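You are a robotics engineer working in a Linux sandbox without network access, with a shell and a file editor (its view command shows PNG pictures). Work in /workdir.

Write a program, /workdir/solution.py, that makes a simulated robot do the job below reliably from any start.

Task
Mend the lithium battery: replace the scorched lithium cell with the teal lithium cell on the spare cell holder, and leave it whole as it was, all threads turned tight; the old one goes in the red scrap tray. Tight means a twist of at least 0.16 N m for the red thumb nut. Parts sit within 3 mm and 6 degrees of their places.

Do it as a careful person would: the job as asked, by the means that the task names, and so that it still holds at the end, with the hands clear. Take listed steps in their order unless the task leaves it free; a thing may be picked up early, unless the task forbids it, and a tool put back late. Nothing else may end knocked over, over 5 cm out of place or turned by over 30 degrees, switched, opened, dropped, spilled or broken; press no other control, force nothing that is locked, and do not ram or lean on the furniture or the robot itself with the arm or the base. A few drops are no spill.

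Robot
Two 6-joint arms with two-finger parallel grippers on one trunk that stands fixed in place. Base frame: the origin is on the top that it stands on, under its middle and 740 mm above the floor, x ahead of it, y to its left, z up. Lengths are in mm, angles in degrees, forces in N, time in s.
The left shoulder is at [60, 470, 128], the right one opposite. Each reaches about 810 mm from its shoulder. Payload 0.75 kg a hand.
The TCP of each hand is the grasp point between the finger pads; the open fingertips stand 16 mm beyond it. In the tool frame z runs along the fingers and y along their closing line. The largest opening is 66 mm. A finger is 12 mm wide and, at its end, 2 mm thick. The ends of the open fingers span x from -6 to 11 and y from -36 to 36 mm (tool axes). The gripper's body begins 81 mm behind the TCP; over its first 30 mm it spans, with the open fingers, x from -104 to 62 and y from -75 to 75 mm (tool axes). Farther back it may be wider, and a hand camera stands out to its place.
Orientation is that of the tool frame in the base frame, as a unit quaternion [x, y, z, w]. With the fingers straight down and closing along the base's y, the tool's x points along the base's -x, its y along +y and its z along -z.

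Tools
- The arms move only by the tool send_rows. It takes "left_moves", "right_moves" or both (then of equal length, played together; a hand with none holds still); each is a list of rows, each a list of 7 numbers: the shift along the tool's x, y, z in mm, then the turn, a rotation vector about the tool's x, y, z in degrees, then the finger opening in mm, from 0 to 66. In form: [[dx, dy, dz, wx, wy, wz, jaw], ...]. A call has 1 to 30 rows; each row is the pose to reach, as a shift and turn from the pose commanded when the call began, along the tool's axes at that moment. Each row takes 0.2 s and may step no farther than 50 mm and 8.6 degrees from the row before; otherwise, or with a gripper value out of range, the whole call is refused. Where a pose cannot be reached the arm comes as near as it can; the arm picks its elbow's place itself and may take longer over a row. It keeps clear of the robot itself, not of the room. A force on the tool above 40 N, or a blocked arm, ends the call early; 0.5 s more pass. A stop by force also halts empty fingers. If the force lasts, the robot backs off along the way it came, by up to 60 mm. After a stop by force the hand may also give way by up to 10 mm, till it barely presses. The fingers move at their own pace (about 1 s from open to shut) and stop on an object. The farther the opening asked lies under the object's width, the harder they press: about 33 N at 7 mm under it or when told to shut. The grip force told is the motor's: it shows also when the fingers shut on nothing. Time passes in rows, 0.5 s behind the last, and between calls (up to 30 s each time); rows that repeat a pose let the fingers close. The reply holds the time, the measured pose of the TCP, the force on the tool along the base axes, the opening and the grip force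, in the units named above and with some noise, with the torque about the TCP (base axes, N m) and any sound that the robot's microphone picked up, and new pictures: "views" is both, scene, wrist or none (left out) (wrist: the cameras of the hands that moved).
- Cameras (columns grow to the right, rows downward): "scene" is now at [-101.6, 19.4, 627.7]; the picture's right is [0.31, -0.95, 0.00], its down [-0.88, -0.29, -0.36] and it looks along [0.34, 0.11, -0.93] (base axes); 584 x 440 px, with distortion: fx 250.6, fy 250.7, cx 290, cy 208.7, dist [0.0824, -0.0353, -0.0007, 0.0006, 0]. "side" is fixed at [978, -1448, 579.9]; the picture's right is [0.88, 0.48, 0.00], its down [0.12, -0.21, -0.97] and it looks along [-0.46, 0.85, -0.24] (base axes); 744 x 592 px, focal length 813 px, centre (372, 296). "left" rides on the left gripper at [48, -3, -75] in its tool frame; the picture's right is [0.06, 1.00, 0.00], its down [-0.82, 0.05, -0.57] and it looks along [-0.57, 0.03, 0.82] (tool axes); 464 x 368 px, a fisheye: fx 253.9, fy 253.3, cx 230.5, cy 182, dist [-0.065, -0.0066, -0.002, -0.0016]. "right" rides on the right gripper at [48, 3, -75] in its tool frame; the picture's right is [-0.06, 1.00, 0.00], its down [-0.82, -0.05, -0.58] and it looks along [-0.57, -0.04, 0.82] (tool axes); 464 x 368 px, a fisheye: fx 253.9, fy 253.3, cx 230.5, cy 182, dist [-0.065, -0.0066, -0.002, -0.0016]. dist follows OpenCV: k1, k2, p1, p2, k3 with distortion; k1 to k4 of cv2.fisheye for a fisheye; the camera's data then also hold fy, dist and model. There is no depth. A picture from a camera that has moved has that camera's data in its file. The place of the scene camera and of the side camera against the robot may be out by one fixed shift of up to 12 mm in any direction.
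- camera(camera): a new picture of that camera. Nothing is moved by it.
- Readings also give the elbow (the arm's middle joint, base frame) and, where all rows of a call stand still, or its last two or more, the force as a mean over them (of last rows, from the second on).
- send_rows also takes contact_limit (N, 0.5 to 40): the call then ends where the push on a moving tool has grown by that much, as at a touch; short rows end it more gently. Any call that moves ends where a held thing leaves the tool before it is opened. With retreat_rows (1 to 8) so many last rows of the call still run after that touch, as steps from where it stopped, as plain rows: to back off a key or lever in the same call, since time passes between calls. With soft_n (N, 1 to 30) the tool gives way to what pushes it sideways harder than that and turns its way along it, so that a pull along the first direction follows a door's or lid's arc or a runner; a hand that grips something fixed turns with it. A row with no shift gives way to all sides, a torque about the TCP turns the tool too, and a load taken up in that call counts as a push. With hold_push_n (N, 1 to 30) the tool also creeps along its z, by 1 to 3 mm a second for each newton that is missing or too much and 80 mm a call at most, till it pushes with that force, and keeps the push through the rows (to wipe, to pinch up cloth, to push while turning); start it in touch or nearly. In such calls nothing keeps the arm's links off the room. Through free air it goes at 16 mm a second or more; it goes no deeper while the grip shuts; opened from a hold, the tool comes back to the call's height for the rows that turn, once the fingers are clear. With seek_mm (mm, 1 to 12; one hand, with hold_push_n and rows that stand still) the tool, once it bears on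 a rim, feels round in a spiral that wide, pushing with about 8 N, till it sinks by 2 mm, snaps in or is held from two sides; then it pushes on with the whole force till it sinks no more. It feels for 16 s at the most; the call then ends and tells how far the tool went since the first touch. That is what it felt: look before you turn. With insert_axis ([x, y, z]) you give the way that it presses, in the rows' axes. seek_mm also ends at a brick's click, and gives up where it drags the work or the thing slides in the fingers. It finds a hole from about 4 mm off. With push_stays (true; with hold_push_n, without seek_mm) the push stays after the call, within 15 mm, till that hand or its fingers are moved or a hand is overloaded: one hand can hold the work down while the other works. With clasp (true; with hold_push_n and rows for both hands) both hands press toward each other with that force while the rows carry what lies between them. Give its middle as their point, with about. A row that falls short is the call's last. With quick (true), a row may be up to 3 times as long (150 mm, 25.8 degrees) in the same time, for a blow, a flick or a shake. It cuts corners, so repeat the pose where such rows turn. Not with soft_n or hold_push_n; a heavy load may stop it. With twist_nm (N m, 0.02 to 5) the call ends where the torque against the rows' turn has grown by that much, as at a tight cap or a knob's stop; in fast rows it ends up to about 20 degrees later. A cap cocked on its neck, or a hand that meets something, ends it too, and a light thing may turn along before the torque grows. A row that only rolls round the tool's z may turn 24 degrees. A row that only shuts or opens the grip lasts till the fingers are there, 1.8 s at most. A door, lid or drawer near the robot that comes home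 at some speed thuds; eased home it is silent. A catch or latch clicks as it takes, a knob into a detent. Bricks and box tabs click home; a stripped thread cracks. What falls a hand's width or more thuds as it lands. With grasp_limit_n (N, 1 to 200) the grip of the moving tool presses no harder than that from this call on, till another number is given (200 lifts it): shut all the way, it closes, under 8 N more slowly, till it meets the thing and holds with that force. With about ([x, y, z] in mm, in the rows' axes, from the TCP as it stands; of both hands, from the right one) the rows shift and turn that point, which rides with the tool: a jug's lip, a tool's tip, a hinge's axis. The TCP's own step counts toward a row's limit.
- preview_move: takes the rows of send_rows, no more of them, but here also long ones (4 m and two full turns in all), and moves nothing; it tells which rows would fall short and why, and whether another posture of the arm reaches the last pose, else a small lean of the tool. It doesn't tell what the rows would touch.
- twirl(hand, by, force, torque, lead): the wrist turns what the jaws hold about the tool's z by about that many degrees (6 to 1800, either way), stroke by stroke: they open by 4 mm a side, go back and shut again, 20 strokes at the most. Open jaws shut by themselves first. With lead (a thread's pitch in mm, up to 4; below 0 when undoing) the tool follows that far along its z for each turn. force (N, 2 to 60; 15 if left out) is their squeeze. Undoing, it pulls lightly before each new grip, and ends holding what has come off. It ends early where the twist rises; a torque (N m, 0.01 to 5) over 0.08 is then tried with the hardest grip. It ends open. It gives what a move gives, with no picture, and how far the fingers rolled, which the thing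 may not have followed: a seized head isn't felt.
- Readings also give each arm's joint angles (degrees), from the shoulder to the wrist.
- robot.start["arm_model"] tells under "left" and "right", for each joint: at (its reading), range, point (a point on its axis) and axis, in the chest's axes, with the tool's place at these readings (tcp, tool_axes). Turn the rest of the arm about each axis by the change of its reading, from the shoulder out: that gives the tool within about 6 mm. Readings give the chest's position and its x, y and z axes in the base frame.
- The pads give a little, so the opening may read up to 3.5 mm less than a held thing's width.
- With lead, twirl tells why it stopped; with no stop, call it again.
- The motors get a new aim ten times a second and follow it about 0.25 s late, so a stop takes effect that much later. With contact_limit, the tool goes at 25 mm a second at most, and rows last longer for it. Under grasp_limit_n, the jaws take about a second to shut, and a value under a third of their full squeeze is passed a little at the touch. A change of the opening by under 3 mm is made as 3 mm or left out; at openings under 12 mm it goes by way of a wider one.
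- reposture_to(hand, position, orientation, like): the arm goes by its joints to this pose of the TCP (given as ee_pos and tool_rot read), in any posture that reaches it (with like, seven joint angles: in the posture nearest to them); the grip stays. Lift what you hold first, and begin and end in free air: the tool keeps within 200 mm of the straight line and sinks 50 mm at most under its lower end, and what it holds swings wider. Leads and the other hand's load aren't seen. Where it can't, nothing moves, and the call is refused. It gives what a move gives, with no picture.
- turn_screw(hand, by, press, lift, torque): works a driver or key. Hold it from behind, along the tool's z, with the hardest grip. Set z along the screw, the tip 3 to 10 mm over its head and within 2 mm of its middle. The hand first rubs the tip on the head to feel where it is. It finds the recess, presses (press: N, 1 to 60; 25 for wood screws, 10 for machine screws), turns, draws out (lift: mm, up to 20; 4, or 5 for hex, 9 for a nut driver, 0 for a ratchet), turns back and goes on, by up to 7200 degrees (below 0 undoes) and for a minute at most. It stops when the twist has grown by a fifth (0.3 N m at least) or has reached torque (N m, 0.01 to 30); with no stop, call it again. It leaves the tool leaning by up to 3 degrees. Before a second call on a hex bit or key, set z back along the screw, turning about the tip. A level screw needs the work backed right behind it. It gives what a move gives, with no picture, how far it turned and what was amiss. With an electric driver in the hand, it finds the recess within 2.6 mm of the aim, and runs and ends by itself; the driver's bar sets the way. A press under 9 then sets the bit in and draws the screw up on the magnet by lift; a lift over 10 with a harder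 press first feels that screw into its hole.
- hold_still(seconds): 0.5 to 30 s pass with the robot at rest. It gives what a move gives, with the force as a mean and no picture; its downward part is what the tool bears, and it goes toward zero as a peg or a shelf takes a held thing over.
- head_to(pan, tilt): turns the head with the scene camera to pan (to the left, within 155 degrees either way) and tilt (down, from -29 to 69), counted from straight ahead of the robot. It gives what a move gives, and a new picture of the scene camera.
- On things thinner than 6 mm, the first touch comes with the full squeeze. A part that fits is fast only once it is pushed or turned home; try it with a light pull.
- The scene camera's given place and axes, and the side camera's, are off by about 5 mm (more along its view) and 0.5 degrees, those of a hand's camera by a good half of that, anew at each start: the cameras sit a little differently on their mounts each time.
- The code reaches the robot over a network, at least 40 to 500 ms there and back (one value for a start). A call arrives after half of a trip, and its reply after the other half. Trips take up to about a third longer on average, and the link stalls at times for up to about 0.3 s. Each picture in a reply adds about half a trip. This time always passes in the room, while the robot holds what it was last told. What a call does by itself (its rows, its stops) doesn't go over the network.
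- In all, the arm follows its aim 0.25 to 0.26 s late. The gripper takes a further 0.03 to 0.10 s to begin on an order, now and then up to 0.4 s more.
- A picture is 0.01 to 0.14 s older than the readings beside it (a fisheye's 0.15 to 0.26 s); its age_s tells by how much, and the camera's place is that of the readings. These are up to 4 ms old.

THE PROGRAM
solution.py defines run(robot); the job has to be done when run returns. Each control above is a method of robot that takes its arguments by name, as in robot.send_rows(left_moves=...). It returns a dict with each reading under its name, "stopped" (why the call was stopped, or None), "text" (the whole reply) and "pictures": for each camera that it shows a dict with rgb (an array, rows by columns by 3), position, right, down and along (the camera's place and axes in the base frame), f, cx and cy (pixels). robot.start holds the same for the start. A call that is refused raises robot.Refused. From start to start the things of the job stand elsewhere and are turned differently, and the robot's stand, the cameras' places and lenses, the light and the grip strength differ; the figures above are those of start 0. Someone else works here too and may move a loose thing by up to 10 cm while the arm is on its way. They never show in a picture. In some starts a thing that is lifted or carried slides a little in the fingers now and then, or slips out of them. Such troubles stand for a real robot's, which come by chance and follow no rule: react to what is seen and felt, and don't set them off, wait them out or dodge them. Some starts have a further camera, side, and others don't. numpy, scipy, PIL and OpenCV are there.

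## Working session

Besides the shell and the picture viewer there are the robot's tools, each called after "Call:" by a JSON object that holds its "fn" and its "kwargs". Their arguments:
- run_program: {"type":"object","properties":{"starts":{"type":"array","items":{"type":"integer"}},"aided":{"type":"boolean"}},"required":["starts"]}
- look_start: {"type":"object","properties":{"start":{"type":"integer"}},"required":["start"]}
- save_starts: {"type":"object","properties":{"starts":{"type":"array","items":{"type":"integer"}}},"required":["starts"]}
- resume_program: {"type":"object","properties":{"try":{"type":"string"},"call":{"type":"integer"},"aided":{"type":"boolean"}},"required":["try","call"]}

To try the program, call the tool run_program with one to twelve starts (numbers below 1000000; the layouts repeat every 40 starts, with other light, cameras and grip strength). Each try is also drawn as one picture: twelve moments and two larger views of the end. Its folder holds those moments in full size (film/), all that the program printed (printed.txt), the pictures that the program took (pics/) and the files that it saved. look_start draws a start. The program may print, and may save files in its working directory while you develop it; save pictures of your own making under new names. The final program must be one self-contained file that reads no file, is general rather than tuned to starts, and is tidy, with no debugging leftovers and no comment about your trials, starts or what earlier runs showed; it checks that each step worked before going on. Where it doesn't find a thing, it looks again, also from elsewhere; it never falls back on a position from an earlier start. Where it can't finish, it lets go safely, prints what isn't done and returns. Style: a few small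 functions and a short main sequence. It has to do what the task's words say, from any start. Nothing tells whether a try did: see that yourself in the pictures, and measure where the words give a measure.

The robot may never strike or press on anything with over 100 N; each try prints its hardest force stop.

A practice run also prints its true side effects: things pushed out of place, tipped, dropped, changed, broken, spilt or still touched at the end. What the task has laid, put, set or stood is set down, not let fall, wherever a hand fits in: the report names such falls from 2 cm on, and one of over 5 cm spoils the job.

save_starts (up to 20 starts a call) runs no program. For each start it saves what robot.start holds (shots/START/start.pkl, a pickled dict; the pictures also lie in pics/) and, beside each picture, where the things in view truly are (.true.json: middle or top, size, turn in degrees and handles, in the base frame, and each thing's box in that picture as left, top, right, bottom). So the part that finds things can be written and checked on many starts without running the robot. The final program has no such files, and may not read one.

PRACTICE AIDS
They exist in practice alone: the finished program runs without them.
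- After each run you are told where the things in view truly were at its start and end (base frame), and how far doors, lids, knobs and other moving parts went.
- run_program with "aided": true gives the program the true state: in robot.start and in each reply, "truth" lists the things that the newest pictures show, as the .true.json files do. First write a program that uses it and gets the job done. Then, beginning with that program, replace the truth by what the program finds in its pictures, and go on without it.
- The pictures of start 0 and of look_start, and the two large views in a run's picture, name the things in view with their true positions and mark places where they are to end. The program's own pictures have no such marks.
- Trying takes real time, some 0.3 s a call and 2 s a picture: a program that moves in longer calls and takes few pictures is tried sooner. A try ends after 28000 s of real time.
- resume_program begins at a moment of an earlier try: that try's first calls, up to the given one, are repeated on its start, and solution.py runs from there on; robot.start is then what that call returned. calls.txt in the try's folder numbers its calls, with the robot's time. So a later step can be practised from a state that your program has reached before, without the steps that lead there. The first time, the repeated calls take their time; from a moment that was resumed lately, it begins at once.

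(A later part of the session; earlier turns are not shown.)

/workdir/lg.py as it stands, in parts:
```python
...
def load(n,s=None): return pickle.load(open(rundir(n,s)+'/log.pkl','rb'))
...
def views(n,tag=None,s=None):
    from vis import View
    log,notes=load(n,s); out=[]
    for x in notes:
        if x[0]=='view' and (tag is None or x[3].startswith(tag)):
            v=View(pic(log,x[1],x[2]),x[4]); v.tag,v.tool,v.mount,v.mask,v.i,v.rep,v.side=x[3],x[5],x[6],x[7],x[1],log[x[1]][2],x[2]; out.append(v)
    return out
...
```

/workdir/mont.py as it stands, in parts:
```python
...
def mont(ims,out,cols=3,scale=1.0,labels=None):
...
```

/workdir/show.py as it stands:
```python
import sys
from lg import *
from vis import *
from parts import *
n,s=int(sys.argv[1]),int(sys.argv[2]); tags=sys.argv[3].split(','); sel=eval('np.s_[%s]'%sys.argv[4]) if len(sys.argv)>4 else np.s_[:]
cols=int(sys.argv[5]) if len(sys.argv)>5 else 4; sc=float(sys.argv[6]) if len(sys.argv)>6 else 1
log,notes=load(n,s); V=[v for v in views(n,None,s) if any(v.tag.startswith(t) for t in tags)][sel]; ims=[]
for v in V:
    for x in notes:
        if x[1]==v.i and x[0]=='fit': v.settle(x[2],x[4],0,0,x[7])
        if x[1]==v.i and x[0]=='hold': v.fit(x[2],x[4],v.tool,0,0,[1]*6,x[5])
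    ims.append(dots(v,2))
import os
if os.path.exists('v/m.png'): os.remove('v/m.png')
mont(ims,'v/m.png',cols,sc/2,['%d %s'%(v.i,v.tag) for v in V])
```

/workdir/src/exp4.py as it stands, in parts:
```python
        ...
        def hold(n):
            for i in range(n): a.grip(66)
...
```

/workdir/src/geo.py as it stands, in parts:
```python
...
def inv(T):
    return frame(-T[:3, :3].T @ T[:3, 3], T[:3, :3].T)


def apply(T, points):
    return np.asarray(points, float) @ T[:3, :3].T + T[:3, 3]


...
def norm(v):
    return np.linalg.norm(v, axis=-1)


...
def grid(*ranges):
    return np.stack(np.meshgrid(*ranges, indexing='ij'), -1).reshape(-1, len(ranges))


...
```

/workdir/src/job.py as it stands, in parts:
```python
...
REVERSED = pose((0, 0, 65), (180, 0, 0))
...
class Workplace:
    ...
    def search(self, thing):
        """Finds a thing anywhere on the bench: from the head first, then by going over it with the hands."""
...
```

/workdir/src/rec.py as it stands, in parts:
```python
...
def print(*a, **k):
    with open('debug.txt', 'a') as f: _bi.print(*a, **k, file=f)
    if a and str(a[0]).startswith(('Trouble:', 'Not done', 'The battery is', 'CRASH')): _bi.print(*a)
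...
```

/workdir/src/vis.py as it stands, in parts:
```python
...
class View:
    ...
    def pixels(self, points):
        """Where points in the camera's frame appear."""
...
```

Call:
{"fn": "run_program", "kwargs": {"starts": [50,57,60,97,100,130], "aided": true}}

```text
start 50: the program ran to its end; ended at 273 s after 121 calls; force stops 0; side effects: none; picture: runs/026_start50/film.png
truly, at the start (base frame, mm): battery base middle [240.0, -50.0, 52.0], turned -57.0 degrees; teal lithium cell middle [223.0, -24.0, 41.0], turned -57.0 degrees; teal lithium cell middle [235.0, -42.0, 41.0], turned -57.0 degrees; teal lithium cell middle [222.0, -314.0, 9.0], turned 178.0 degrees; teal lithium cell middle [258.0, -77.0, 41.0], turned -57.0 degrees; grey battery hood middle [240.0, -50.0, 78.0], turned -57.0 degrees; red thumb nut middle [207.0, 0.0, 102.0], turned -57.0 degrees; red thumb nut middle [273.0, -101.0, 102.0], turned -57.0 degrees; scorched lithium cell middle [246.0, -59.0, 41.0], turned -57.0 degrees; red scrap tray top [191.0, 199.0, 4.0], turned -109.0 degrees; battery leaflet middle [445.0, -133.0, 133.0], turned -93.0 degrees; spare cell holder middle [220.0, -242.0, 11.0], turned -91.0 degrees; red scrap tray middle [191.0, 199.0, 14.0], turned -109.0 degrees; yellow polishing cloth middle [373.0, 310.0, 18.0], its own corners [[447.0, 290.0, 1.0], [462.0, 374.0, 7.0], [289.0, 287.0, 1.0], [364.0, 184.0, 1.0]], 29% lying open
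truly, at the end (base frame, mm): battery base middle [240.0, -50.0, 52.0], turned -57.0 degrees; teal lithium cell middle [223.0, -24.0, 41.0], turned -57.0 degrees; teal lithium cell middle [235.0, -42.0, 41.0], turned -57.0 degrees; teal lithium cell middle [104.0, -216.0, 33.0], turned 69.0 degrees; teal lithium cell middle [258.0, -77.0, 41.0], turned -57.0 degrees; grey battery hood middle [240.0, -50.0, 78.0], turned -57.0 degrees; red thumb nut middle [207.0, 0.0, 102.0], turned -57.0 degrees; red thumb nut middle [273.0, -101.0, 102.0], turned -57.0 degrees; scorched lithium cell middle [246.0, -59.0, 41.0], turned -57.0 degrees; red scrap tray top [191.0, 199.0, 4.0], turned -109.0 degrees; spare cell holder middle [220.0, -242.0, 11.0], turned -91.0 degrees; yellow polishing cloth middle [373.0, 310.0, 18.0], its own corners [[447.0, 290.0, 1.0], [462.0, 374.0, 7.0], [289.0, 287.0, 1.0], [364.0, 184.0, 1.0]], 29% lying open; red scrap tray middle [191.0, 199.0, 14.0], turned -109.0 degrees; battery leaflet middle [445.0, -133.0, 133.0], turned -93.0 degrees
The battery is mended.

start 57: the program ran to its end; ended at 325 s after 126 calls; force stops 0; side effects: none; picture: runs/026_start57/film.png
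truly, at the start (base frame, mm): battery base middle [194.0, -17.0, 52.0], turned -111.0 degrees; teal lithium cell middle [205.0, 13.0, 41.0], turned -111.0 degrees; teal lithium cell middle [197.0, -7.0, 41.0], turned -111.0 degrees; teal lithium cell middle [165.0, -270.0, 9.0], turned -71.0 degrees; teal lithium cell middle [182.0, -46.0, 41.0], turned -111.0 degrees; grey battery hood middle [194.0, -17.0, 78.0], turned -111.0 degrees; red thumb nut middle [215.0, 39.0, 102.0], turned -111.0 degrees; red thumb nut middle [172.0, -73.0, 102.0], turned -111.0 degrees; scorched lithium cell middle [190.0, -27.0, 41.0], turned -111.0 degrees; red scrap tray top [194.0, 170.0, 4.0], turned -105.0 degrees; battery leaflet middle [425.0, -171.0, 133.0], turned -88.0 degrees; red scrap tray middle [194.0, 170.0, 14.0], turned -105.0 degrees; yellow polishing cloth middle [373.0, 310.0, 18.0], its own corners [[447.0, 290.0, 1.0], [462.0, 374.0, 7.0], [289.0, 288.0, 1.0], [364.0, 185.0, 1.0]], 29% lying open; spare cell holder middle [232.0, -283.0, 11.0], turned -87.0 degrees
truly, at the end (base frame, mm): battery base middle [194.0, -17.0, 52.0], turned -111.0 degrees; teal lithium cell middle [205.0, 13.0, 41.0], turned -111.0 degrees; teal lithium cell middle [197.0, -7.0, 41.0], turned -111.0 degrees; teal lithium cell middle [58.0, -241.0, 33.0], turned 119.0 degrees; teal lithium cell middle [182.0, -46.0, 41.0], turned -111.0 degrees; grey battery hood middle [194.0, -17.0, 78.0], turned -111.0 degrees; red thumb nut middle [215.0, 39.0, 102.0], turned -111.0 degrees; red thumb nut middle [172.0, -73.0, 102.0], turned -111.0 degrees; scorched lithium cell middle [190.0, -27.0, 41.0], turned -111.0 degrees; red scrap tray top [194.0, 170.0, 4.0], turned -105.0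 degrees; spare cell holder middle [232.0, -283.0, 11.0], turned -87.0 degrees; yellow polishing cloth middle [373.0, 310.0, 18.0], its own corners [[447.0, 290.0, 1.0], [462.0, 374.0, 7.0], [289.0, 288.0, 1.0], [364.0, 185.0, 1.0]], 29% lying open; battery leaflet middle [425.0, -171.0, 133.0], turned -88.0 degrees; red scrap tray middle [194.0, 170.0, 14.0], turned -105.0 degrees
The battery is mended.

start 60: the program ran to its end; ended at 423 s after 176 calls; force stops 3, the hardest at 47 N; side effects: none; picture: runs/026_start60/film.png
truly, at the start (base frame, mm): battery base middle [144.0, -8.0, 52.0], turned -117.0 degrees; teal lithium cell middle [158.0, 20.0, 41.0], turned -117.0 degrees; teal lithium cell middle [149.0, 1.0, 41.0], turned -117.0 degrees; teal lithium cell middle [224.0, -352.0, 9.0], turned 21.0 degrees; teal lithium cell middle [130.0, -36.0, 41.0], turned -117.0 degrees; grey battery hood middle [144.0, -8.0, 78.0], turned -117.0 degrees; red thumb nut middle [171.0, 46.0, 102.0], turned -117.0 degrees; red thumb nut middle [117.0, -62.0, 102.0], turned -117.0 degrees; scorched lithium cell middle [140.0, -17.0, 41.0], turned -117.0 degrees; red scrap tray top [200.0, 179.0, 4.0], turned -76.0 degrees; battery leaflet middle [360.0, -172.0, 133.0], turned -86.0 degrees; yellow polishing cloth middle [373.0, 310.0, 18.0], its own corners [[447.0, 290.0, 1.0], [462.0, 374.0, 7.0], [289.0, 287.0, 1.0], [364.0, 184.0, 1.0]], 29% lying open; red scrap tray middle [200.0, 179.0, 14.0], turned -76.0 degrees; spare cell holder middle [207.0, -279.0, 11.0], turned -94.0 degrees
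truly, at the end (base frame, mm): battery base middle [144.0, -8.0, 52.0], turned -117.0 degrees; teal lithium cell middle [158.0, 20.0, 41.0], turned -116.0 degrees; teal lithium cell middle [149.0, 2.0, 41.0], turned -117.0 degrees; teal lithium cell middle [96.0, -243.0, 33.0], turned -23.0 degrees; teal lithium cell middle [130.0, -36.0, 41.0], turned -116.0 degrees; grey battery hood middle [144.0, -8.0, 78.0], turned -117.0 degrees; red thumb nut middle [171.0, 46.0, 102.0], turned -117.0 degrees; red thumb nut middle [117.0, -62.0, 102.0], turned -117.0 degrees; scorched lithium cell middle [140.0, -17.0, 41.0], turned -117.0 degrees; red scrap tray top [200.0, 179.0, 4.0], turned -76.0 degrees; spare cell holder middle [208.0, -287.0, 11.0], turned -88.0 degrees; battery leaflet middle [360.0, -172.0, 133.0], turned -86.0 degrees; yellow polishing cloth middle [373.0, 310.0, 18.0], its own corners [[447.0, 290.0, 1.0], [462.0, 374.0, 7.0], [289.0, 287.0, 1.0], [364.0, 184.0, 1.0]], 29% lying open; red scrap tray middle [200.0, 179.0, 14.0], turned -76.0 degrees
Trouble: the spare cell has slipped out of the fingers
Trouble: the right hand does not get to [  37. -233.   29.]
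Trouble: the right hand does not get to [ -27. -201.   29.]
Trouble: the right hand does not get to [ -21. -184.   29.]
Trouble: the right hand does not get to [  48. -221.   29.]
Not done: ends, stand

start 97: the program ran to its end; ended at 232 s after 103 calls; force stops 0; side effects: none; picture: runs/026_start97/film.png
truly, at the start (base frame, mm): battery base middle [194.0, -17.0, 52.0], turned -111.0 degrees; teal lithium cell middle [205.0, 12.0, 41.0], turned -111.0 degrees; teal lithium cell middle [197.0, -7.0, 41.0], turned -111.0 degrees; teal lithium cell middle [165.0, -270.0, 9.0], turned -71.0 degrees; teal lithium cell middle [182.0, -47.0, 41.0], turned -111.0 degrees; grey battery hood middle [194.0, -17.0, 78.0], turned -111.0 degrees; red thumb nut middle [215.0, 39.0, 102.0], turned -111.0 degrees; red thumb nut middle [172.0, -73.0, 102.0], turned -111.0 degrees; scorched lithium cell middle [190.0, -27.0, 41.0], turned -111.0 degrees; red scrap tray top [194.0, 170.0, 4.0], turned -105.0 degrees; battery leaflet middle [425.0, -171.0, 133.0], turned -88.0 degrees; red scrap tray middle [194.0, 170.0, 14.0], turned -105.0 degrees; yellow polishing cloth middle [373.0, 310.0, 18.0], its own corners [[447.0, 290.0, 1.0], [462.0, 374.0, 7.0], [289.0, 287.0, 1.0], [364.0, 184.0, 1.0]], 29% lying open; spare cell holder middle [232.0, -283.0, 11.0], turned -87.0 degrees
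truly, at the end (base frame, mm): battery base middle [194.0, -17.0, 52.0], turned -111.0 degrees; teal lithium cell middle [205.0, 12.0, 41.0], turned -111.0 degrees; teal lithium cell middle [197.0, -7.0, 41.0], turned -111.0 degrees; teal lithium cell middle [92.0, -389.0, 9.0], turned -146.0 degrees; teal lithium cell middle [182.0, -47.0, 41.0], turned -111.0 degrees; grey battery hood middle [194.0, -17.0, 78.0], turned -111.0 degrees; red thumb nut middle [215.0, 39.0, 102.0], turned -111.0 degrees; red thumb nut middle [172.0, -73.0, 102.0], turned -111.0 degrees; scorched lithium cell middle [190.0, -27.0, 41.0], turned -111.0 degrees; red scrap tray top [194.0, 170.0, 4.0], turned -105.0 degrees; spare cell holder middle [232.0, -283.0, 11.0], turned -87.0 degrees; yellow polishing cloth middle [373.0, 310.0, 18.0], its own corners [[447.0, 290.0, 1.0], [462.0, 374.0, 7.0], [289.0, 287.0, 1.0], [364.0, 184.0, 1.0]], 29% lying open; battery leaflet middle [425.0, -171.0, 133.0], turned -88.0 degrees; red scrap tray middle [194.0, 170.0, 14.0], turned -105.0 degrees
Trouble: the spare cell has slipped out of the fingers
Trouble: the right hand does not get to [ 112. -404.   33.]
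Trouble: the right hand does not get to [ 112. -404.   33.]
Trouble: the right hand does not get to [ 112. -404.   33.]
Trouble: the right hand does not get to [ 113. -404.   33.]
Not done: ends, stand

start 100: the program ran to its end; ended at 304 s after 123 calls; force stops 0; side effects: none; picture: runs/026_start100/film.png
truly, at the start (base frame, mm): battery base middle [144.0, -8.0, 52.0], turned -117.0 degrees; teal lithium cell middle [158.0, 20.0, 41.0], turned -117.0 degrees; teal lithium cell middle [149.0, 1.0, 41.0], turned -117.0 degrees; teal lithium cell middle [224.0, -352.0, 9.0], turned 21.0 degrees; teal lithium cell middle [130.0, -36.0, 41.0], turned -117.0 degrees; grey battery hood middle [144.0, -8.0, 78.0], turned -117.0 degrees; red thumb nut middle [171.0, 46.0, 102.0], turned -117.0 degrees; red thumb nut middle [117.0, -62.0, 102.0], turned -117.0 degrees; scorched lithium cell middle [140.0, -17.0, 41.0], turned -117.0 degrees; red scrap tray top [200.0, 179.0, 4.0], turned -76.0 degrees; battery leaflet middle [361.0, -172.0, 133.0], turned -86.0 degrees; red scrap tray middle [200.0, 179.0, 14.0], turned -76.0 degrees; yellow polishing cloth middle [373.0, 310.0, 18.0], its own corners [[447.0, 290.0, 1.0], [462.0, 374.0, 7.0], [289.0, 288.0, 1.0], [364.0, 185.0, 1.0]], 29% lying open; spare cell holder middle [207.0, -279.0, 11.0], turned -94.0 degrees
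truly, at the end (base frame, mm): battery base middle [144.0, -8.0, 52.0], turned -117.0 degrees; teal lithium cell middle [158.0, 20.0, 41.0], turned -117.0 degrees; teal lithium cell middle [149.0, 1.0, 41.0], turned -117.0 degrees; teal lithium cell middle [49.0, -243.0, 33.0], turned 117.0 degrees; teal lithium cell middle [130.0, -36.0, 41.0], turned -117.0 degrees; grey battery hood middle [144.0, -8.0, 78.0], turned -117.0 degrees; red thumb nut middle [171.0, 46.0, 102.0], turned -117.0 degrees; red thumb nut middle [117.0, -62.0, 102.0], turned -117.0 degrees; scorched lithium cell middle [140.0, -17.0, 41.0], turned -117.0 degrees; red scrap tray top [200.0, 179.0, 4.0], turned -76.0 degrees; spare cell holder middle [207.0, -279.0, 11.0], turned -94.0 degrees; battery leaflet middle [361.0, -172.0, 133.0], turned -86.0 degrees; yellow polishing cloth middle [373.0, 310.0, 18.0], its own corners [[447.0, 290.0, 1.0], [462.0, 374.0, 7.0], [289.0, 288.0, 1.0], [364.0, 185.0, 1.0]], 29% lying open; red scrap tray middle [200.0, 179.0, 14.0], turned -76.0 degrees
The battery is mended.

start 130: the program ran to its end; ended at 365 s after 172 calls; force stops 0; side effects: none; picture: runs/026_start130/film.png
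truly, at the start (base frame, mm): battery base middle [240.0, -50.0, 52.0], turned -57.0 degrees; teal lithium cell middle [223.0, -24.0, 41.0], turned -57.0 degrees; teal lithium cell middle [235.0, -42.0, 41.0], turned -57.0 degrees; teal lithium cell middle [222.0, -314.0, 9.0], turned 178.0 degrees; teal lithium cell middle [258.0, -77.0, 41.0], turned -57.0 degrees; grey battery hood middle [240.0, -50.0, 78.0], turned -57.0 degrees; red thumb nut middle [207.0, 0.0, 102.0], turned -57.0 degrees; red thumb nut middle [273.0, -101.0, 102.0], turned -57.0 degrees; scorched lithium cell middle [246.0, -59.0, 41.0], turned -57.0 degrees; red scrap tray top [191.0, 199.0, 4.0], turned -109.0 degrees; battery leaflet middle [445.0, -133.0, 133.0], turned -93.0 degrees; spare cell holder middle [220.0, -242.0, 11.0], turned -91.0 degrees; red scrap tray middle [191.0, 199.0, 14.0], turned -109.0 degrees; yellow polishing cloth middle [373.0, 310.0, 18.0], its own corners [[447.0, 290.0, 1.0], [462.0, 374.0, 7.0], [289.0, 287.0, 1.0], [364.0, 184.0, 1.0]], 29% lying open
truly, at the end (base frame, mm): battery base middle [240.0, -50.0, 52.0], turned -57.0 degrees; teal lithium cell middle [223.0, -24.0, 41.0], turned -57.0 degrees; teal lithium cell middle [235.0, -42.0, 41.0], turned -57.0 degrees; teal lithium cell middle [117.0, -241.0, 33.0], turned -110.0 degrees; teal lithium cell middle [258.0, -77.0, 41.0], turned -57.0 degrees; grey battery hood middle [240.0, -50.0, 78.0], turned -57.0 degrees; red thumb nut middle [207.0, 0.0, 102.0], turned -57.0 degrees; red thumb nut middle [273.0, -101.0, 102.0], turned -57.0 degrees; scorched lithium cell middle [246.0, -59.0, 41.0], turned -57.0 degrees; red scrap tray top [191.0, 199.0, 4.0], turned -109.0 degrees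; spare cell holder middle [220.0, -242.0, 11.0], turned -91.0 degrees; yellow polishing cloth middle [373.0, 310.0, 18.0], its own corners [[447.0, 290.0, 1.0], [462.0, 374.0, 7.0], [289.0, 287.0, 1.0], [364.0, 184.0, 1.0]], 29% lying open; red scrap tray middle [191.0, 199.0, 14.0], turned -109.0 degrees; battery leaflet middle [445.0, -133.0, 133.0], turned -93.0 degrees
Trouble: the spare cell is not where it was
The battery is mended.
```

```bash
cd /workdir && for s in 60 97 130; do echo "--- $s"; sed -n '/^== 1/,$p' runs/026_start$s/debug.txt | cut -c1-190; done
```

```text
--- 60
== 1 ends call 37 t=100
   sight spare cell 25 spare cell [-1.2  4.3 -0.   1. ] 0.59
   sight spare cell 5 spare cell [ 0.2 -1.8 -0.  -0.1] 0.44
   hold spare cell [-0.9 -1.2  1.7 -0.6 -0.8  0.1] z 10.3 0.59 16.9 px 7.8 true [-6 -5  1] t90/91
   spot spare cell [  88 -204    0] 280 28.775198
   STOP stopped in row 6 (right hand): the held thing left the tool; the commanded pose is now the measured one []
Trouble: the spare cell has slipped out of the fingers
   at call 50 t=124
scene spare cell [(0.84, array([ 231.1, -383.1,    9. ])), (0.79, array([ 236., -392.,    0.]))]
   confirm spare cell [(0.3, 0.54, array([ 239.2, -375. ,    0.3]))] [234.0, -379.0] 0.0 y8.0 t0
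   sight spare cell 25 spare cell [-0.4  1.3 -0.  -0. ] 0.87
   sight spare cell 5 spare cell [-0.  -1.2 -0.4 -0. ] 0.82
   hold spare cell [ 0.8 -0.3  0.2 -0.4  0.2  0. ] z 54.4 0.88 16.6 px 4.1 true [-5 -4  0] t0/0
   spot spare cell [  16 -240    0] 200 29.5752
   STOP stopped in row 15 (right hand): the force on the tool passed its limit at 41 N (the readings are from after the stop); t []
Trouble: the right hand does not get to [  37. -233.   29.]
   at call 76 t=182
   spot spare cell [ 112 -180    0] 0 42.387596
   hold spare cell [ 0.8  2.3 -2.6  2.5 -0.9  0. ] z 57.0 0.81 16.6 px 7.1 true [-4 -3  1] t3/3
   sight spare cell 8 spare cell [-0.3  0.5 -1.2 -0. ] 0.69
   sight spare cell 25 spare cell [-0.1  0.7 -0.1 -0. ] 0.85
   sight spare cell 5 spare cell [ 0.1 -0.4 -0.3 -0. ] 0.72
   hold spare cell [ 0.5 -0.1 -0.  -0.5 -0.2  0. ] z 54.6 0.83 16.6 px 1.8 true [-4 -4  1] t0/1
   spot spare cell [ -44 -216    0] 220 11.2
   STOP stopped in row 18 (right hand): the force on the tool passed its limit at 40 N (the readings are from after the stop); t []
Trouble: the right hand does not get to [ -27. -201.   29.]
   at call 106 t=258
   spot spare cell [ 112 -180    0] 0 42.387596
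   hold spare cell [-0.1  0.3 -1.2  0.2  0.2 -0. ] z 55.9 0.82 16.6 px 2.5 true [-4 -3  2] t1/0
   sight spare cell 8 spare cell [-1.2  0.6 -1.2 -0. ] 0.69
   sight spare cell 25 spare cell [-0.5 -0.1 -0.  -0. ] 0.78
   sight spare cell 5 spare cell [ 0.4  0.3 -0.6 -0. ] 0.72
   slid 0.42 0.90 [  0.2   0.2 -10.1  -0.6   0.3   0. ]
   hold spare cell [  0.2   0.2 -10.1  -0.6   0.3   0. ] z 63.1 0.80 16.6 px 17.6 true [-4 -4  3] t1/1
   spot spare cell [ -44 -204    0] 220 8.7876
   STOP stopped in row 19 (right hand): the arm was blocked (hand on something outside); the commanded pose is now the measured  []
Trouble: the right hand does not get to [ -21. -184.   29.]
   at call 136 t=335
   spot spare cell [ 100 -240    0] 0 84.725586
   hold spare cell [ 0.  -0.3 -1.1 -0.1 -0.  -0. ] z 64.2 0.90 16.6 px 2.3 true [-4 -4  3] t1/0
   sight spare cell 8 spare cell [-0.8 -0.3 -1.   0. ] 0.71
   sight spare cell 25 spare cell [ 0.2  0.4 -0.2  0. ] 0.84
   sight spare cell 5 spare cell [ 0.5  0.  -0.5 -0. ] 0.73
   hold spare cell [-0.5 -0.1 -0.4 -0.7  0.  -0. ] z 53.8 0.84 16.6 px 2.9 true [-4 -4  2] t0/1
   spot spare cell [  28 -228    0] 200 20.0
   STOP stopped in row 18 (right hand): the force on the tool passed its limit at 47 N (the readings are from after the stop); t []
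Trouble: the right hand does not get to [  48. -221.   29.]
   at call 163 t=396
   spot spare cell [ 100 -240    0] 0 84.725586
   hold spare cell [-0.1  0.  -0.1 -0.1  0.1  0. ] z 53.8 0.84 16.6 px 0.2 true [-5 -4  2] t1/0
   sight spare cell 8 spare cell [-0.3  0.1 -1.2 -0. ] 0.78
Not done: ends, stand
--- 97
== 1 ends call 37 t=97
   sight spare cell 25 spare cell [ 4.4  1.2 -0.  -0.4] 0.65
   sight spare cell 5 spare cell [-0.2 -1.6 -0.  -0.5] 0.34
   hold spare cell [-0.4 -1.7  1.8 -0.5 -2.6  0.2] z 10.6 0.60 16.9 px 10.4 true [-11  -2   2] t90/93
   spot spare cell [  88 -240    0] 280 30.362799
   STOP stopped in row 8 (right hand): the held thing left the tool; the commanded pose is now the measured one []
Trouble: the spare cell has slipped out of the fingers
   at call 50 t=119
scene spare cell [(0.78, array([  92., -380.,    0.])), (0.65, array([  79.1, -367.1,    9. ]))]
   confirm spare cell [(0.66, 0.23, array([ 116.2, -376. ,    0.1])), (0.63, 0.67, array([  84.2, -364.1,    9. ])), (0.3, 0.22, array([ 116.4, -377.2,   -0. ]))] [92.0, -389.0] -2.0 y-146.0
   sight spare cell 25 spare cell [-5.4  5.4 -0.   1.2] 0.61
   sight spare cell 5 spare cell [ 3.3 -2.6  0.  -0.4] 0.50
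   STOP None ["right hand out of reach, approached as far as the arm can: row 4 (row 4: the arm would meet the robot's body; short by 5.0 mm and 0.0 degrees)"]
Trouble: the right hand does not get to [ 112. -404.   33.]
   at call 66 t=152
   sight spare cell 25 spare cell [-3.6  2.2 -0.   0.6] 0.61
   sight spare cell 5 spare cell [ 4.1 -2.   0.  -0.8] 0.52
   STOP None ["right hand out of reach, approached as far as the arm can: row 4 (row 4: the arm would meet the robot's body; short by 3.0 mm and 0.0 degrees)"]
Trouble: the right hand does not get to [ 112. -404.   33.]
   at call 77 t=176
   sight spare cell 25 spare cell [-3.   2.5 -0.  -0.1] 0.57
   sight spare cell 5 spare cell [ 3.4 -2.2  0.  -0.9] 0.56
   STOP None ["right hand out of reach, approached as far as the arm can: row 4 (row 4: the arm would meet the robot's body; short by 7.0 mm and 0.0 degrees)"]
Trouble: the right hand does not get to [ 112. -404.   33.]
   at call 89 t=200
   sight spare cell 25 spare cell [-3.4  2.7 -0.   0.5] 0.57
   sight spare cell 5 spare cell [ 4.1 -2.4 -0.  -0.7] 0.56
   STOP None ["right hand out of reach, approached as far as the arm can: row 4 (row 4: the arm would meet the robot's body; short by 6.0 mm and 0.0 degrees)"]
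Trouble: the right hand does not get to [ 113. -404.   33.]
   at call 100 t=223
Not done: ends, stand
--- 130
== 1 ends call 37 t=96
   sight spare cell 25 spare cell [ 0.6  3.9 -0.   0.7] 0.66
   sight spare cell 5 spare cell [-0.1 -1.4 -0.   0.1] 0.41
   hold spare cell [ 0.2  0.9  3.6  0.9 -1.6  0. ] z 10.5 0.62 17.0 px 13.3 true [-8 -3  1] t90/92
   spot spare cell [ 136 -216    0] 240 44.787598
   hold spare cell [-0.8 -0.5 -1.2 -0.4  1.6  0. ] z 11.2 0.75 16.8 px 5.5 true [-5  0  2] t89/88
   sight spare cell 25 spare cell [ 3.8  5.9 -0.   1. ] 0.62
   sight spare cell 5 spare cell [-0.  -1.3 -0.  -0.4] 0.38
   hold spare cell [-1.3  1.7 -2.   0.8 -0.3 -0.3] z 10.9 0.66 16.8 px 9.4 true [-7 -3  2] t90/90
   spot spare cell [ 112 -240    0] 260 76.0
   hold spare cell [-0.6  0.1  0.4 -0.1  0.3 -0. ] z 11.5 0.59 16.8 px 0.6 true [-7 -3  2] t90/90
   sight spare cell 8 spare cell [ 1.   3.3 -0.   0.5] 0.28
Trouble: the spare cell is not where it was
   at call 78 t=172
scene spare cell [(0.91, array([ 113.6, -212. ,    9. ])), (0.82, array([ 100., -240.,    0.]))]
   confirm spare cell [(0.84, 0.65, array([ 106.4, -264.1,   -0. ])), (0.8, 0.94, array([ 116. , -207.9,    9. ])), (0.3, 0.64, array([ 106.4, -264.1,   -0. ]))] [105.0, -242.0] 0.0 y-11.0 t
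   sight spare cell 25 spare cell [ 2.4  3.3 -0.  -0.4] 0.52
   sight spare cell 5 spare cell [ 0.8 -0.4 -0.  -0.1] 0.37
   hold spare cell [-1.9  0.3  2.4 -0.5 -0.1 -0.1] z 10.9 0.67 17.0 px 10.0 true [-8 -3  2] t90/90
   spot spare cell [ 124 -144    0] 280 28.0
   hold spare cell [-0.1  0.1 -0.1  0.1 -0.   0. ] z 11.0 0.70 17.0 px 0.3 true [-5  1  3] t90/90
   sight spare cell 25 spare cell [-0.5  7.7 -0.   0. ] 0.66
   sight spare cell 5 spare cell [ 0.3 -1.1 -0.   0.4] 0.36
   hold spare cell [-2.   0.5 -2.5 -0.3 -0.1 -0.1] z 11.8 0.74 17.0 px 9.5 true [-6 -3  2] t90/90
   spot spare cell [  40 -240    0] 280 33.5752
   hold spare cell [-0.6  0.   0.3 -0.   0.3 -0. ] z 12.4 0.67 17.0 px 0.5 true [-6 -3  2] t90/90
   sight spare cell 8 spare cell [-0.5  3.2 -0.   0.2] 0.36
== 2 stand call 126 t=264
   sight spare cell 25 spare cell [-0.5 -0.8 -0.  -0.2] 0.68
   sight spare cell 5 spare cell [ 1.3  0.4 -0.  -0.1] 0.37
   hold spare cell [-0.8  0.7 -2.9  0.7 -0.9 -0.1] z 10.0 0.59 17.0 px 9.3 true [-6 -2  1] t90/91
   spot spare cell [ 112 -240    0] 240 28.775198
   hold spare cell [-0.1 -0.  -0.1  0.  -0.1  0. ] z 11.2 0.76 16.8 px 0.2 true [-5  0  1] t91/90
   sight spare cell 25 spare cell [ 1.4  1.4 -0.  -0.1] 0.49
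   sight spare cell 5 spare cell [ 0.3 -0.3 -0.  -0. ] 0.55
   hold spare cell [-2.3 -0.  -0.1 -0.1  0.7 -0. ] z 40.1 0.97 16.8 px 2.2 true [-6 -1  2] t90/90
   spot spare cell [ 124 -240    0] 160 58.362793
   hold spare cell [-0.7  0.1 -0.4 -0.2  0.8 -0.1] z 40.9 0.98 16.8 px 1.7 true [-8  1  1] t0/1
   sight spare cell 8 spare cell [ 0.7 -1.5 -1.   0. ] 0.82
== 3 end call 170 t=357
The battery is mended.
```

View /workdir/runs/026_start60/film.png

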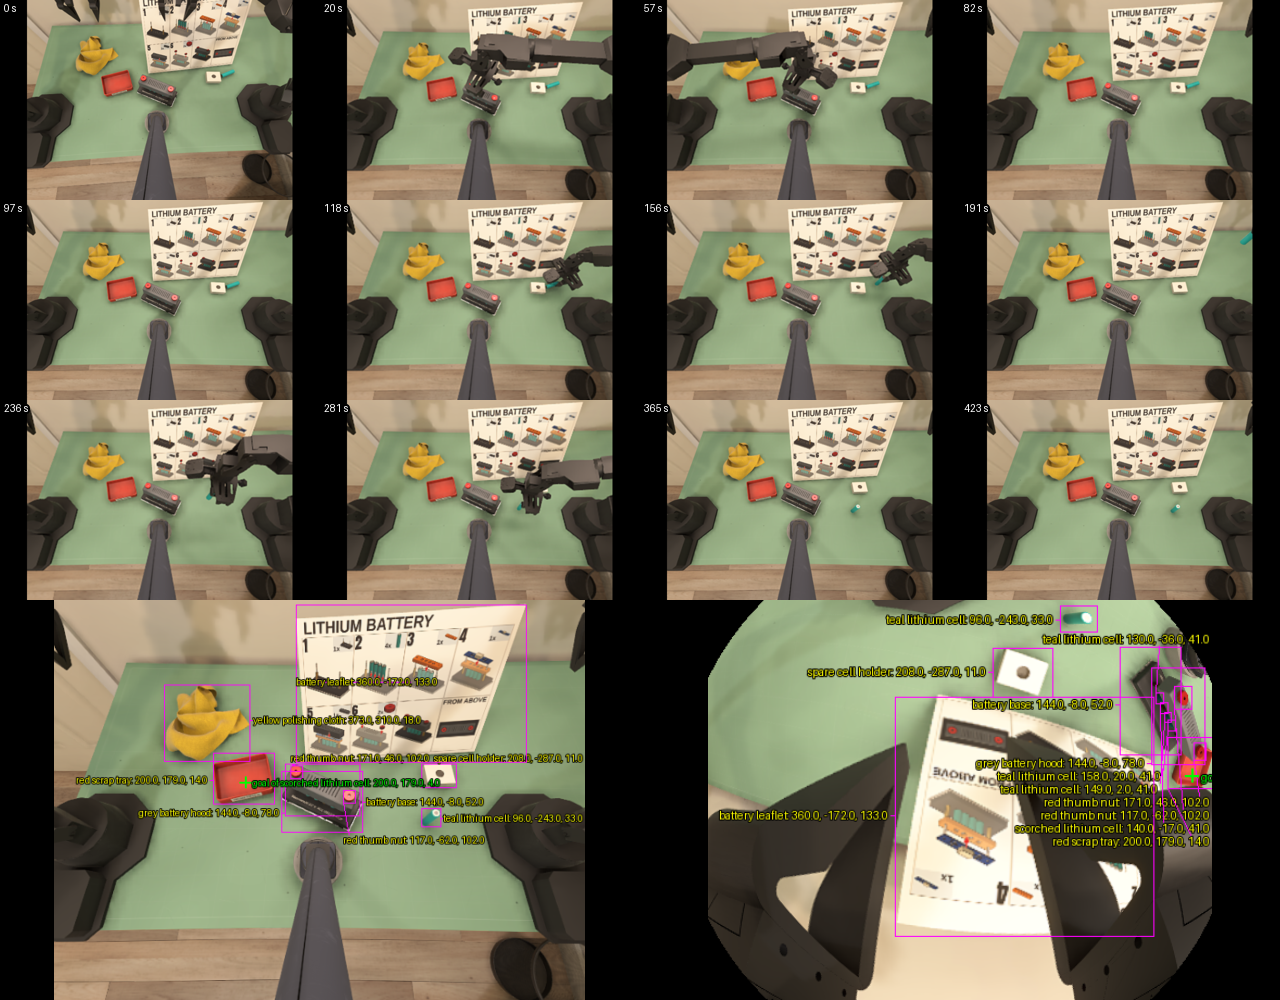

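```bash
cd /workdir && python3 - <<'E'
from lg import *
for s in (60,97,100):
    log,notes=load(26,s)
    print('---',s)
    for i in range(46,53):
        n,k,r=log[i]
        rows=k.get('right_moves',[])
        t=[x for x in r.get('truth',[]) if 'teal' in x['name'] and x['foot_top_z'][0]!=8]
        print(i,n,len(rows),np.array(rows[-1]).round() if rows else '', 't',r['time'],r['right_ee_pos'],r['right_width'],r['right_grip_force'],r['stopped'] and r['stopped'][:60],[(x['centre'],x['tilt']) for x in t], [l for l in r['text'].split('\n') if 'sound' in l])
E
grep -c slid runs/02[2-6]_start*/debug.txt | grep -v ":0"; grep -l "slipped" runs/*/printed.txt; python3 show.py 26 97 "hold spare,sight spare cell 5" 0:4 4 1
```

```text
--- 60
46 send_rows 5 [-1.  0. 14. -0. -0. -0. 36.] t 116.9 [231.1, -369.1, 16.0] 36.0 0.0 None [([224.0, -352.0, 9.0], 90)] []
47 send_rows 1 [0. 0. 0. 0. 0. 0. 0.] t 118.1 [230.9, -368.9, 16.0] 16.9 32.6 None [([224.0, -352.0, 9.0], 90)] []
48 send_rows 8 [  1.   0. -24.  -0.   0.   0.   0.] t 120.3 [231.0, -370.1, 40.0] 16.9 33.4 None [([224.0, -353.0, 33.0], 90)] []
49 send_rows 1 [0. 0. 0. 0. 0. 0. 0.] t 121.2 [231.1, -370.1, 40.1] 16.9 33.1 None [([224.0, -353.0, 33.0], 90)] []
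50 send_rows 8 [   6.    4. -141.    0.    0.    1.    0.] t 124.4 [231.4, -371.8, 152.1] 0.0 26.0 stopped in row 6 (right hand): the held thing left the tool; [([234.0, -379.0, 33.0], 0)] []
51 send_rows 1 [ 0.  0.  0.  0.  0.  0. 18.] t 125.7 [231.4, -371.8, 152.0] 18.0 0.1 None [([234.0, -379.0, 33.0], 0)] []
52 send_rows 8 [  3.   1. -45.  -0.   1.   1.  18.] t 127.9 [232.3, -374.4, 195.2] 18.0 0.0 None [([234.0, -379.0, 33.0], 0)] []
--- 97
46 send_rows 4 [ 1.  0. -0.  0.  0. -0. 36.] t 111.7 [154.7, -283.6, 17.6] 36.1 0.1 None [([165.0, -270.0, 9.0], 90)] []
47 send_rows 1 [0. 0. 0. 0. 0. 0. 0.] t 112.9 [155.0, -284.3, 17.8] 16.9 31.4 None [([166.0, -271.0, 9.0], 90)] []
48 send_rows 8 [  1.  -1. -25.   0.  -0.  -0.   0.] t 115.1 [154.0, -285.1, 42.6] 16.9 32.1 None [([165.0, -272.0, 34.0], 90)] []
49 send_rows 1 [0. 0. 0. 0. 0. 0. 0.] t 115.9 [154.0, -285.0, 42.7] 16.9 32.1 None [([165.0, -272.0, 34.0], 90)] []
50 send_rows 8 [   6.   -4. -139.   -1.    0.   -0.    0.] t 119.1 [151.4, -284.7, 182.4] 0.0 24.7 stopped in row 8 (right hand): the held thing left the tool; [([135.0, -360.0, 9.0], 90)] []
51 send_rows 1 [ 0.  0.  0.  0.  0.  0. 18.] t 120.1 [151.2, -284.6, 182.4] 18.0 0.1 None [([95.0, -388.0, 9.0], 90)] []
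52 send_rows 8 [  2.  -0. -44.   0.   1.  -0.  18.] t 122.3 [148.9, -283.9, 225.9] 18.0 0.0 None [([92.0, -389.0, 9.0], 90)] []
--- 100
46 send_rows 1 [0. 0. 0. 0. 0. 0. 0.] t 124.9 [230.2, -368.6, 16.1] 16.8 33.1 None [([224.0, -352.0, 9.0], 90)] []
47 send_rows 8 [  0.   0. -25.   0.   0.   0.   0.] t 127.2 [229.4, -369.4, 40.4] 16.8 33.5 None [([223.0, -353.0, 33.0], 90)] []
48 send_rows 1 [0. 0. 0. 0. 0. 0. 0.] t 128.2 [229.4, -369.3, 40.4] 16.8 32.3 None [([223.0, -353.0, 33.0], 90)] []
49 send_rows 8 [   5.    3. -139.    0.    0.    1.    0.] t 134.1 [231.0, -370.9, 180.0] 16.8 32.8 None [([225.0, -355.0, 173.0], 90)] []
50 send_rows 20 [-111.   44.   -2.    2.   -1.  108.    0.] t 139.0 [149.5, -288.6, 179.3] 16.8 33.0 None [([159.0, -285.0, 173.0], 90)] []
51 send_rows 16 [58. 64. -5. -1. -0. 80.  0.] t 143.0 [87.3, -224.9, 178.6] 16.8 32.8 None [([85.0, -236.0, 174.0], 91)] []
52 send_rows 8 [  5.  -4. 141.   1.  -2.   1.   0.] t 145.4 [89.1, -223.9, 38.9] 16.8 33.2 None [([86.0, -233.0, 34.0], 92)] []
runs/024_start41/debug.txt:2
runs/024_start42/debug.txt:2
runs/024_start54/debug.txt:1
runs/024_start57/debug.txt:1
runs/024_start60/debug.txt:1
runs/025_start50/debug.txt:2
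runs/025_start57/debug.txt:1
runs/025_start60/debug.txt:1
runs/025_start90/debug.txt:3
runs/026_start100/debug.txt:1
runs/026_start50/debug.txt:1
runs/026_start60/debug.txt:1
runs/026_start60/printed.txt
runs/026_start97/printed.txt
```

View /workdir/v/m.png

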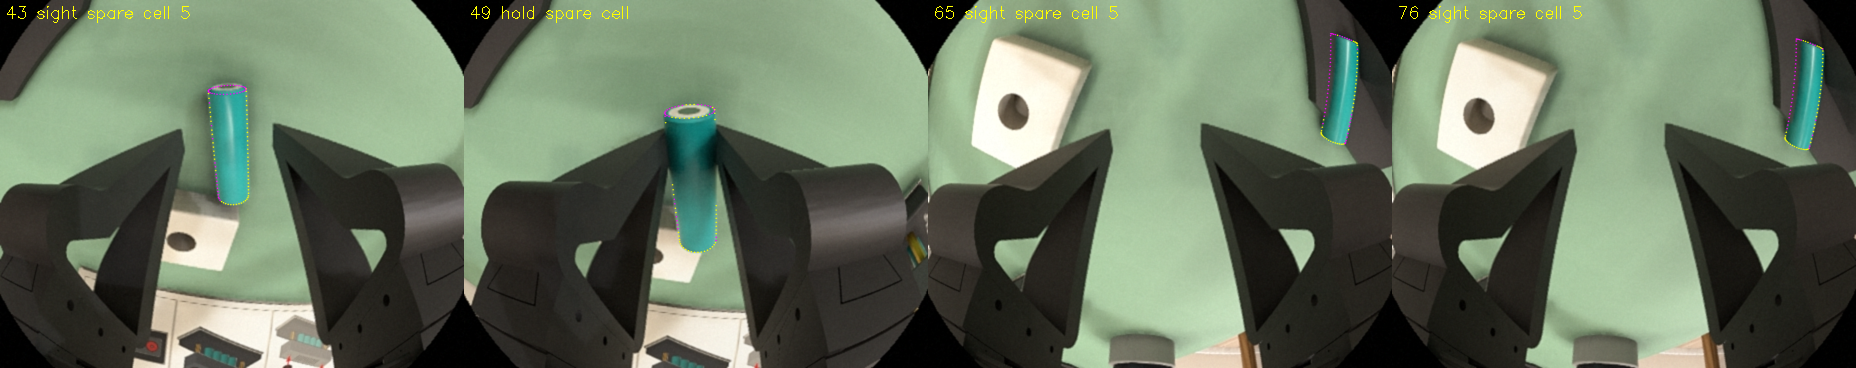

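```bash
cd /workdir && python3 - <<'E'
import glob,re,numpy as np
tot=0
for f in sorted(glob.glob('runs/02[0-6]_start*/debug.txt')):
    L=[l for l in open(f) if re.match(r'\s+hold ',l)]
    tot+=len(L)
    for l in L:
        v=np.array(re.search(r'\[(.*?)\]',l).group(1).split(),float)
        if np.linalg.norm(v[:3])>4.5 or np.linalg.norm(v[3:])>5: print(f[5:17],l.strip()[:140])
print(tot)
E
```

```text
023_start41/ hold scorched cell [ 5.1  0.5 -1.5 -0.5 -1.2 -0. ] z 56.5 0.26 16.6 px 14.3
023_start41/ hold scorched cell [ 5.5  0.7 -1.5 -0.2 -1.4 -0. ] z 56.6 0.30 16.8 px 14.6
023_start69/ hold scorched cell [ 5.4  1.8 -2.5  0.2 -0.9 -0. ] z 56.3 0.21 16.8 px 16.6
024_start41/ hold scorched cell [ 7.5  0.7  8.1 -1.6 -0.1  0. ] z 45.5 0.39 16.8 px 11.5 true [ 12  10 -17] t55/55
024_start41/ hold board [  4.1   0.    1.7  -0.2 -19.1   1.1] z 21.3 0.71 16.8 px 34.5 true [1 3 0] t20/19
024_start42/ hold nut [  2.1  -0.6   4.8   0.  -13.8   0. ] z 12.7 0.44 22.6 px 11.4 true [ 2 -2 -7] t0/14
024_start54/ hold scorched cell [  3.1  -0.2 -10.1   0.6  -1.5   0. ] z 63.8 0.65 16.7 px 15.7 true [ -5  -2 -13] t1/2
024_start54/ hold spare cell [-4.   1.7  2.2  1.1  2.3 -0. ] z 50.8 0.78 16.7 px 6.7 true [ -4  -1 -15] t1/2
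024_start69/ hold spare cell [-3.8  1.9  1.8  1.2  2.2 -0. ] z 51.5 0.81 16.8 px 6.5 true [ -1  -2 -14] t1/3
025_start50/ hold spare cell [  2.3  -0.3  -1.7  -0.7 -13.3  -0.2] z 9.2 0.46 16.9 px 9.5 true [-8 -7  8] t89/103
025_start50/ hold spare cell [ 0.7  0.4  4.7 -0.4 -1.2 -0.1] z 39.2 0.80 16.7 px 9.5 true [-7 -2  2] t1/1
025_start57/ hold spare cell [ -0.2   0.6 -10.4  -0.   -5.5  -0.2] z 50.8 0.34 16.8 px 7.3 true [-23 -13   7] t90/95
025_start57/ hold spare cell [ 3.   0.6  5.6 -0.1  0.  -0.1] z 38.0 0.91 16.8 px 4.9 true [-8  0  2] t180/0
025_start60/ hold spare cell [ 0.8 -0.3  6.  -0.5 -0.9 -0. ] z 38.2 0.85 16.9 px 10.8 true [-3 -2  2] t179/1
025_start90/ hold spare cell [  2.1   0.    0.4   1.5 -12.7   0.5] z 10.3 0.55 16.7 px 10.8 true [-7 -8  8] t91/103
026_start100 hold spare cell [-4.5  0.  -3.5 -0.4  2.5 -0.1] z 14.5 0.52 16.8 px 9.0 true [ -4 -12   3] t90/88
026_start50/ hold spare cell [-4.8  0.7 -3.4  0.2  2.1 -0.1] z 14.8 0.56 16.9 px 7.6 true [ -9 -10   4] t90/88
026_start50/ hold spare cell [-1.4 -0.1  4.9 -0.1  0.8  0. ] z 10.2 0.82 16.9 px 11.3 true [-8 -3  0] t90/89
026_start60/ hold spare cell [  0.2   0.2 -10.1  -0.6   0.3   0. ] z 63.1 0.80 16.6 px 17.6 true [-4 -4  3] t1/1
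749
```

```bash
cd /workdir && cat > t41.py <<'E'
from lg import *
from job import *
import glob
ims=[];lab=[]
for n in (25,26):
  for d in sorted(glob.glob('runs/%03d_start*'%n)):
    s=int(d.split('start')[1]); log,notes=load(n,s)
    H={x[1]:x for x in notes if x[0]=='hold'}
    for v in views(n,'hold spare',s)[::2]:
        T=H[v.i][4]; hold=inv(v.tool)@T
        if abs(hold[2,2])>.3: continue
        if hold[0,2]<0: T=T@REVERSED
        c=v.pixels(apply(inv(v.T)@T,[[0,0,65]]))[0]
        crop=cv2.getRectSubPix(v.rgb[:,:,::-1].copy(),(70,44),tuple(map(float,c)))
        px=v.pixels(apply(inv(v.T)@T,grid([-2,0,2],[-5.7,0,5.7],[65])))
        crop=cv2.resize(crop,None,fx=3,fy=3,interpolation=cv2.INTER_CUBIC)
        for p in px: cv2.circle(crop,tuple(np.round((p-c+[35,22])*3).astype(int)),1,(0,0,255),-1)
        ims.append(crop); lab.append('%d %d %d'%(n,s,v.i))
mont(ims,'v/m.png',8,1,lab)
E
python3 t41.py
```

```text
(no output)
```

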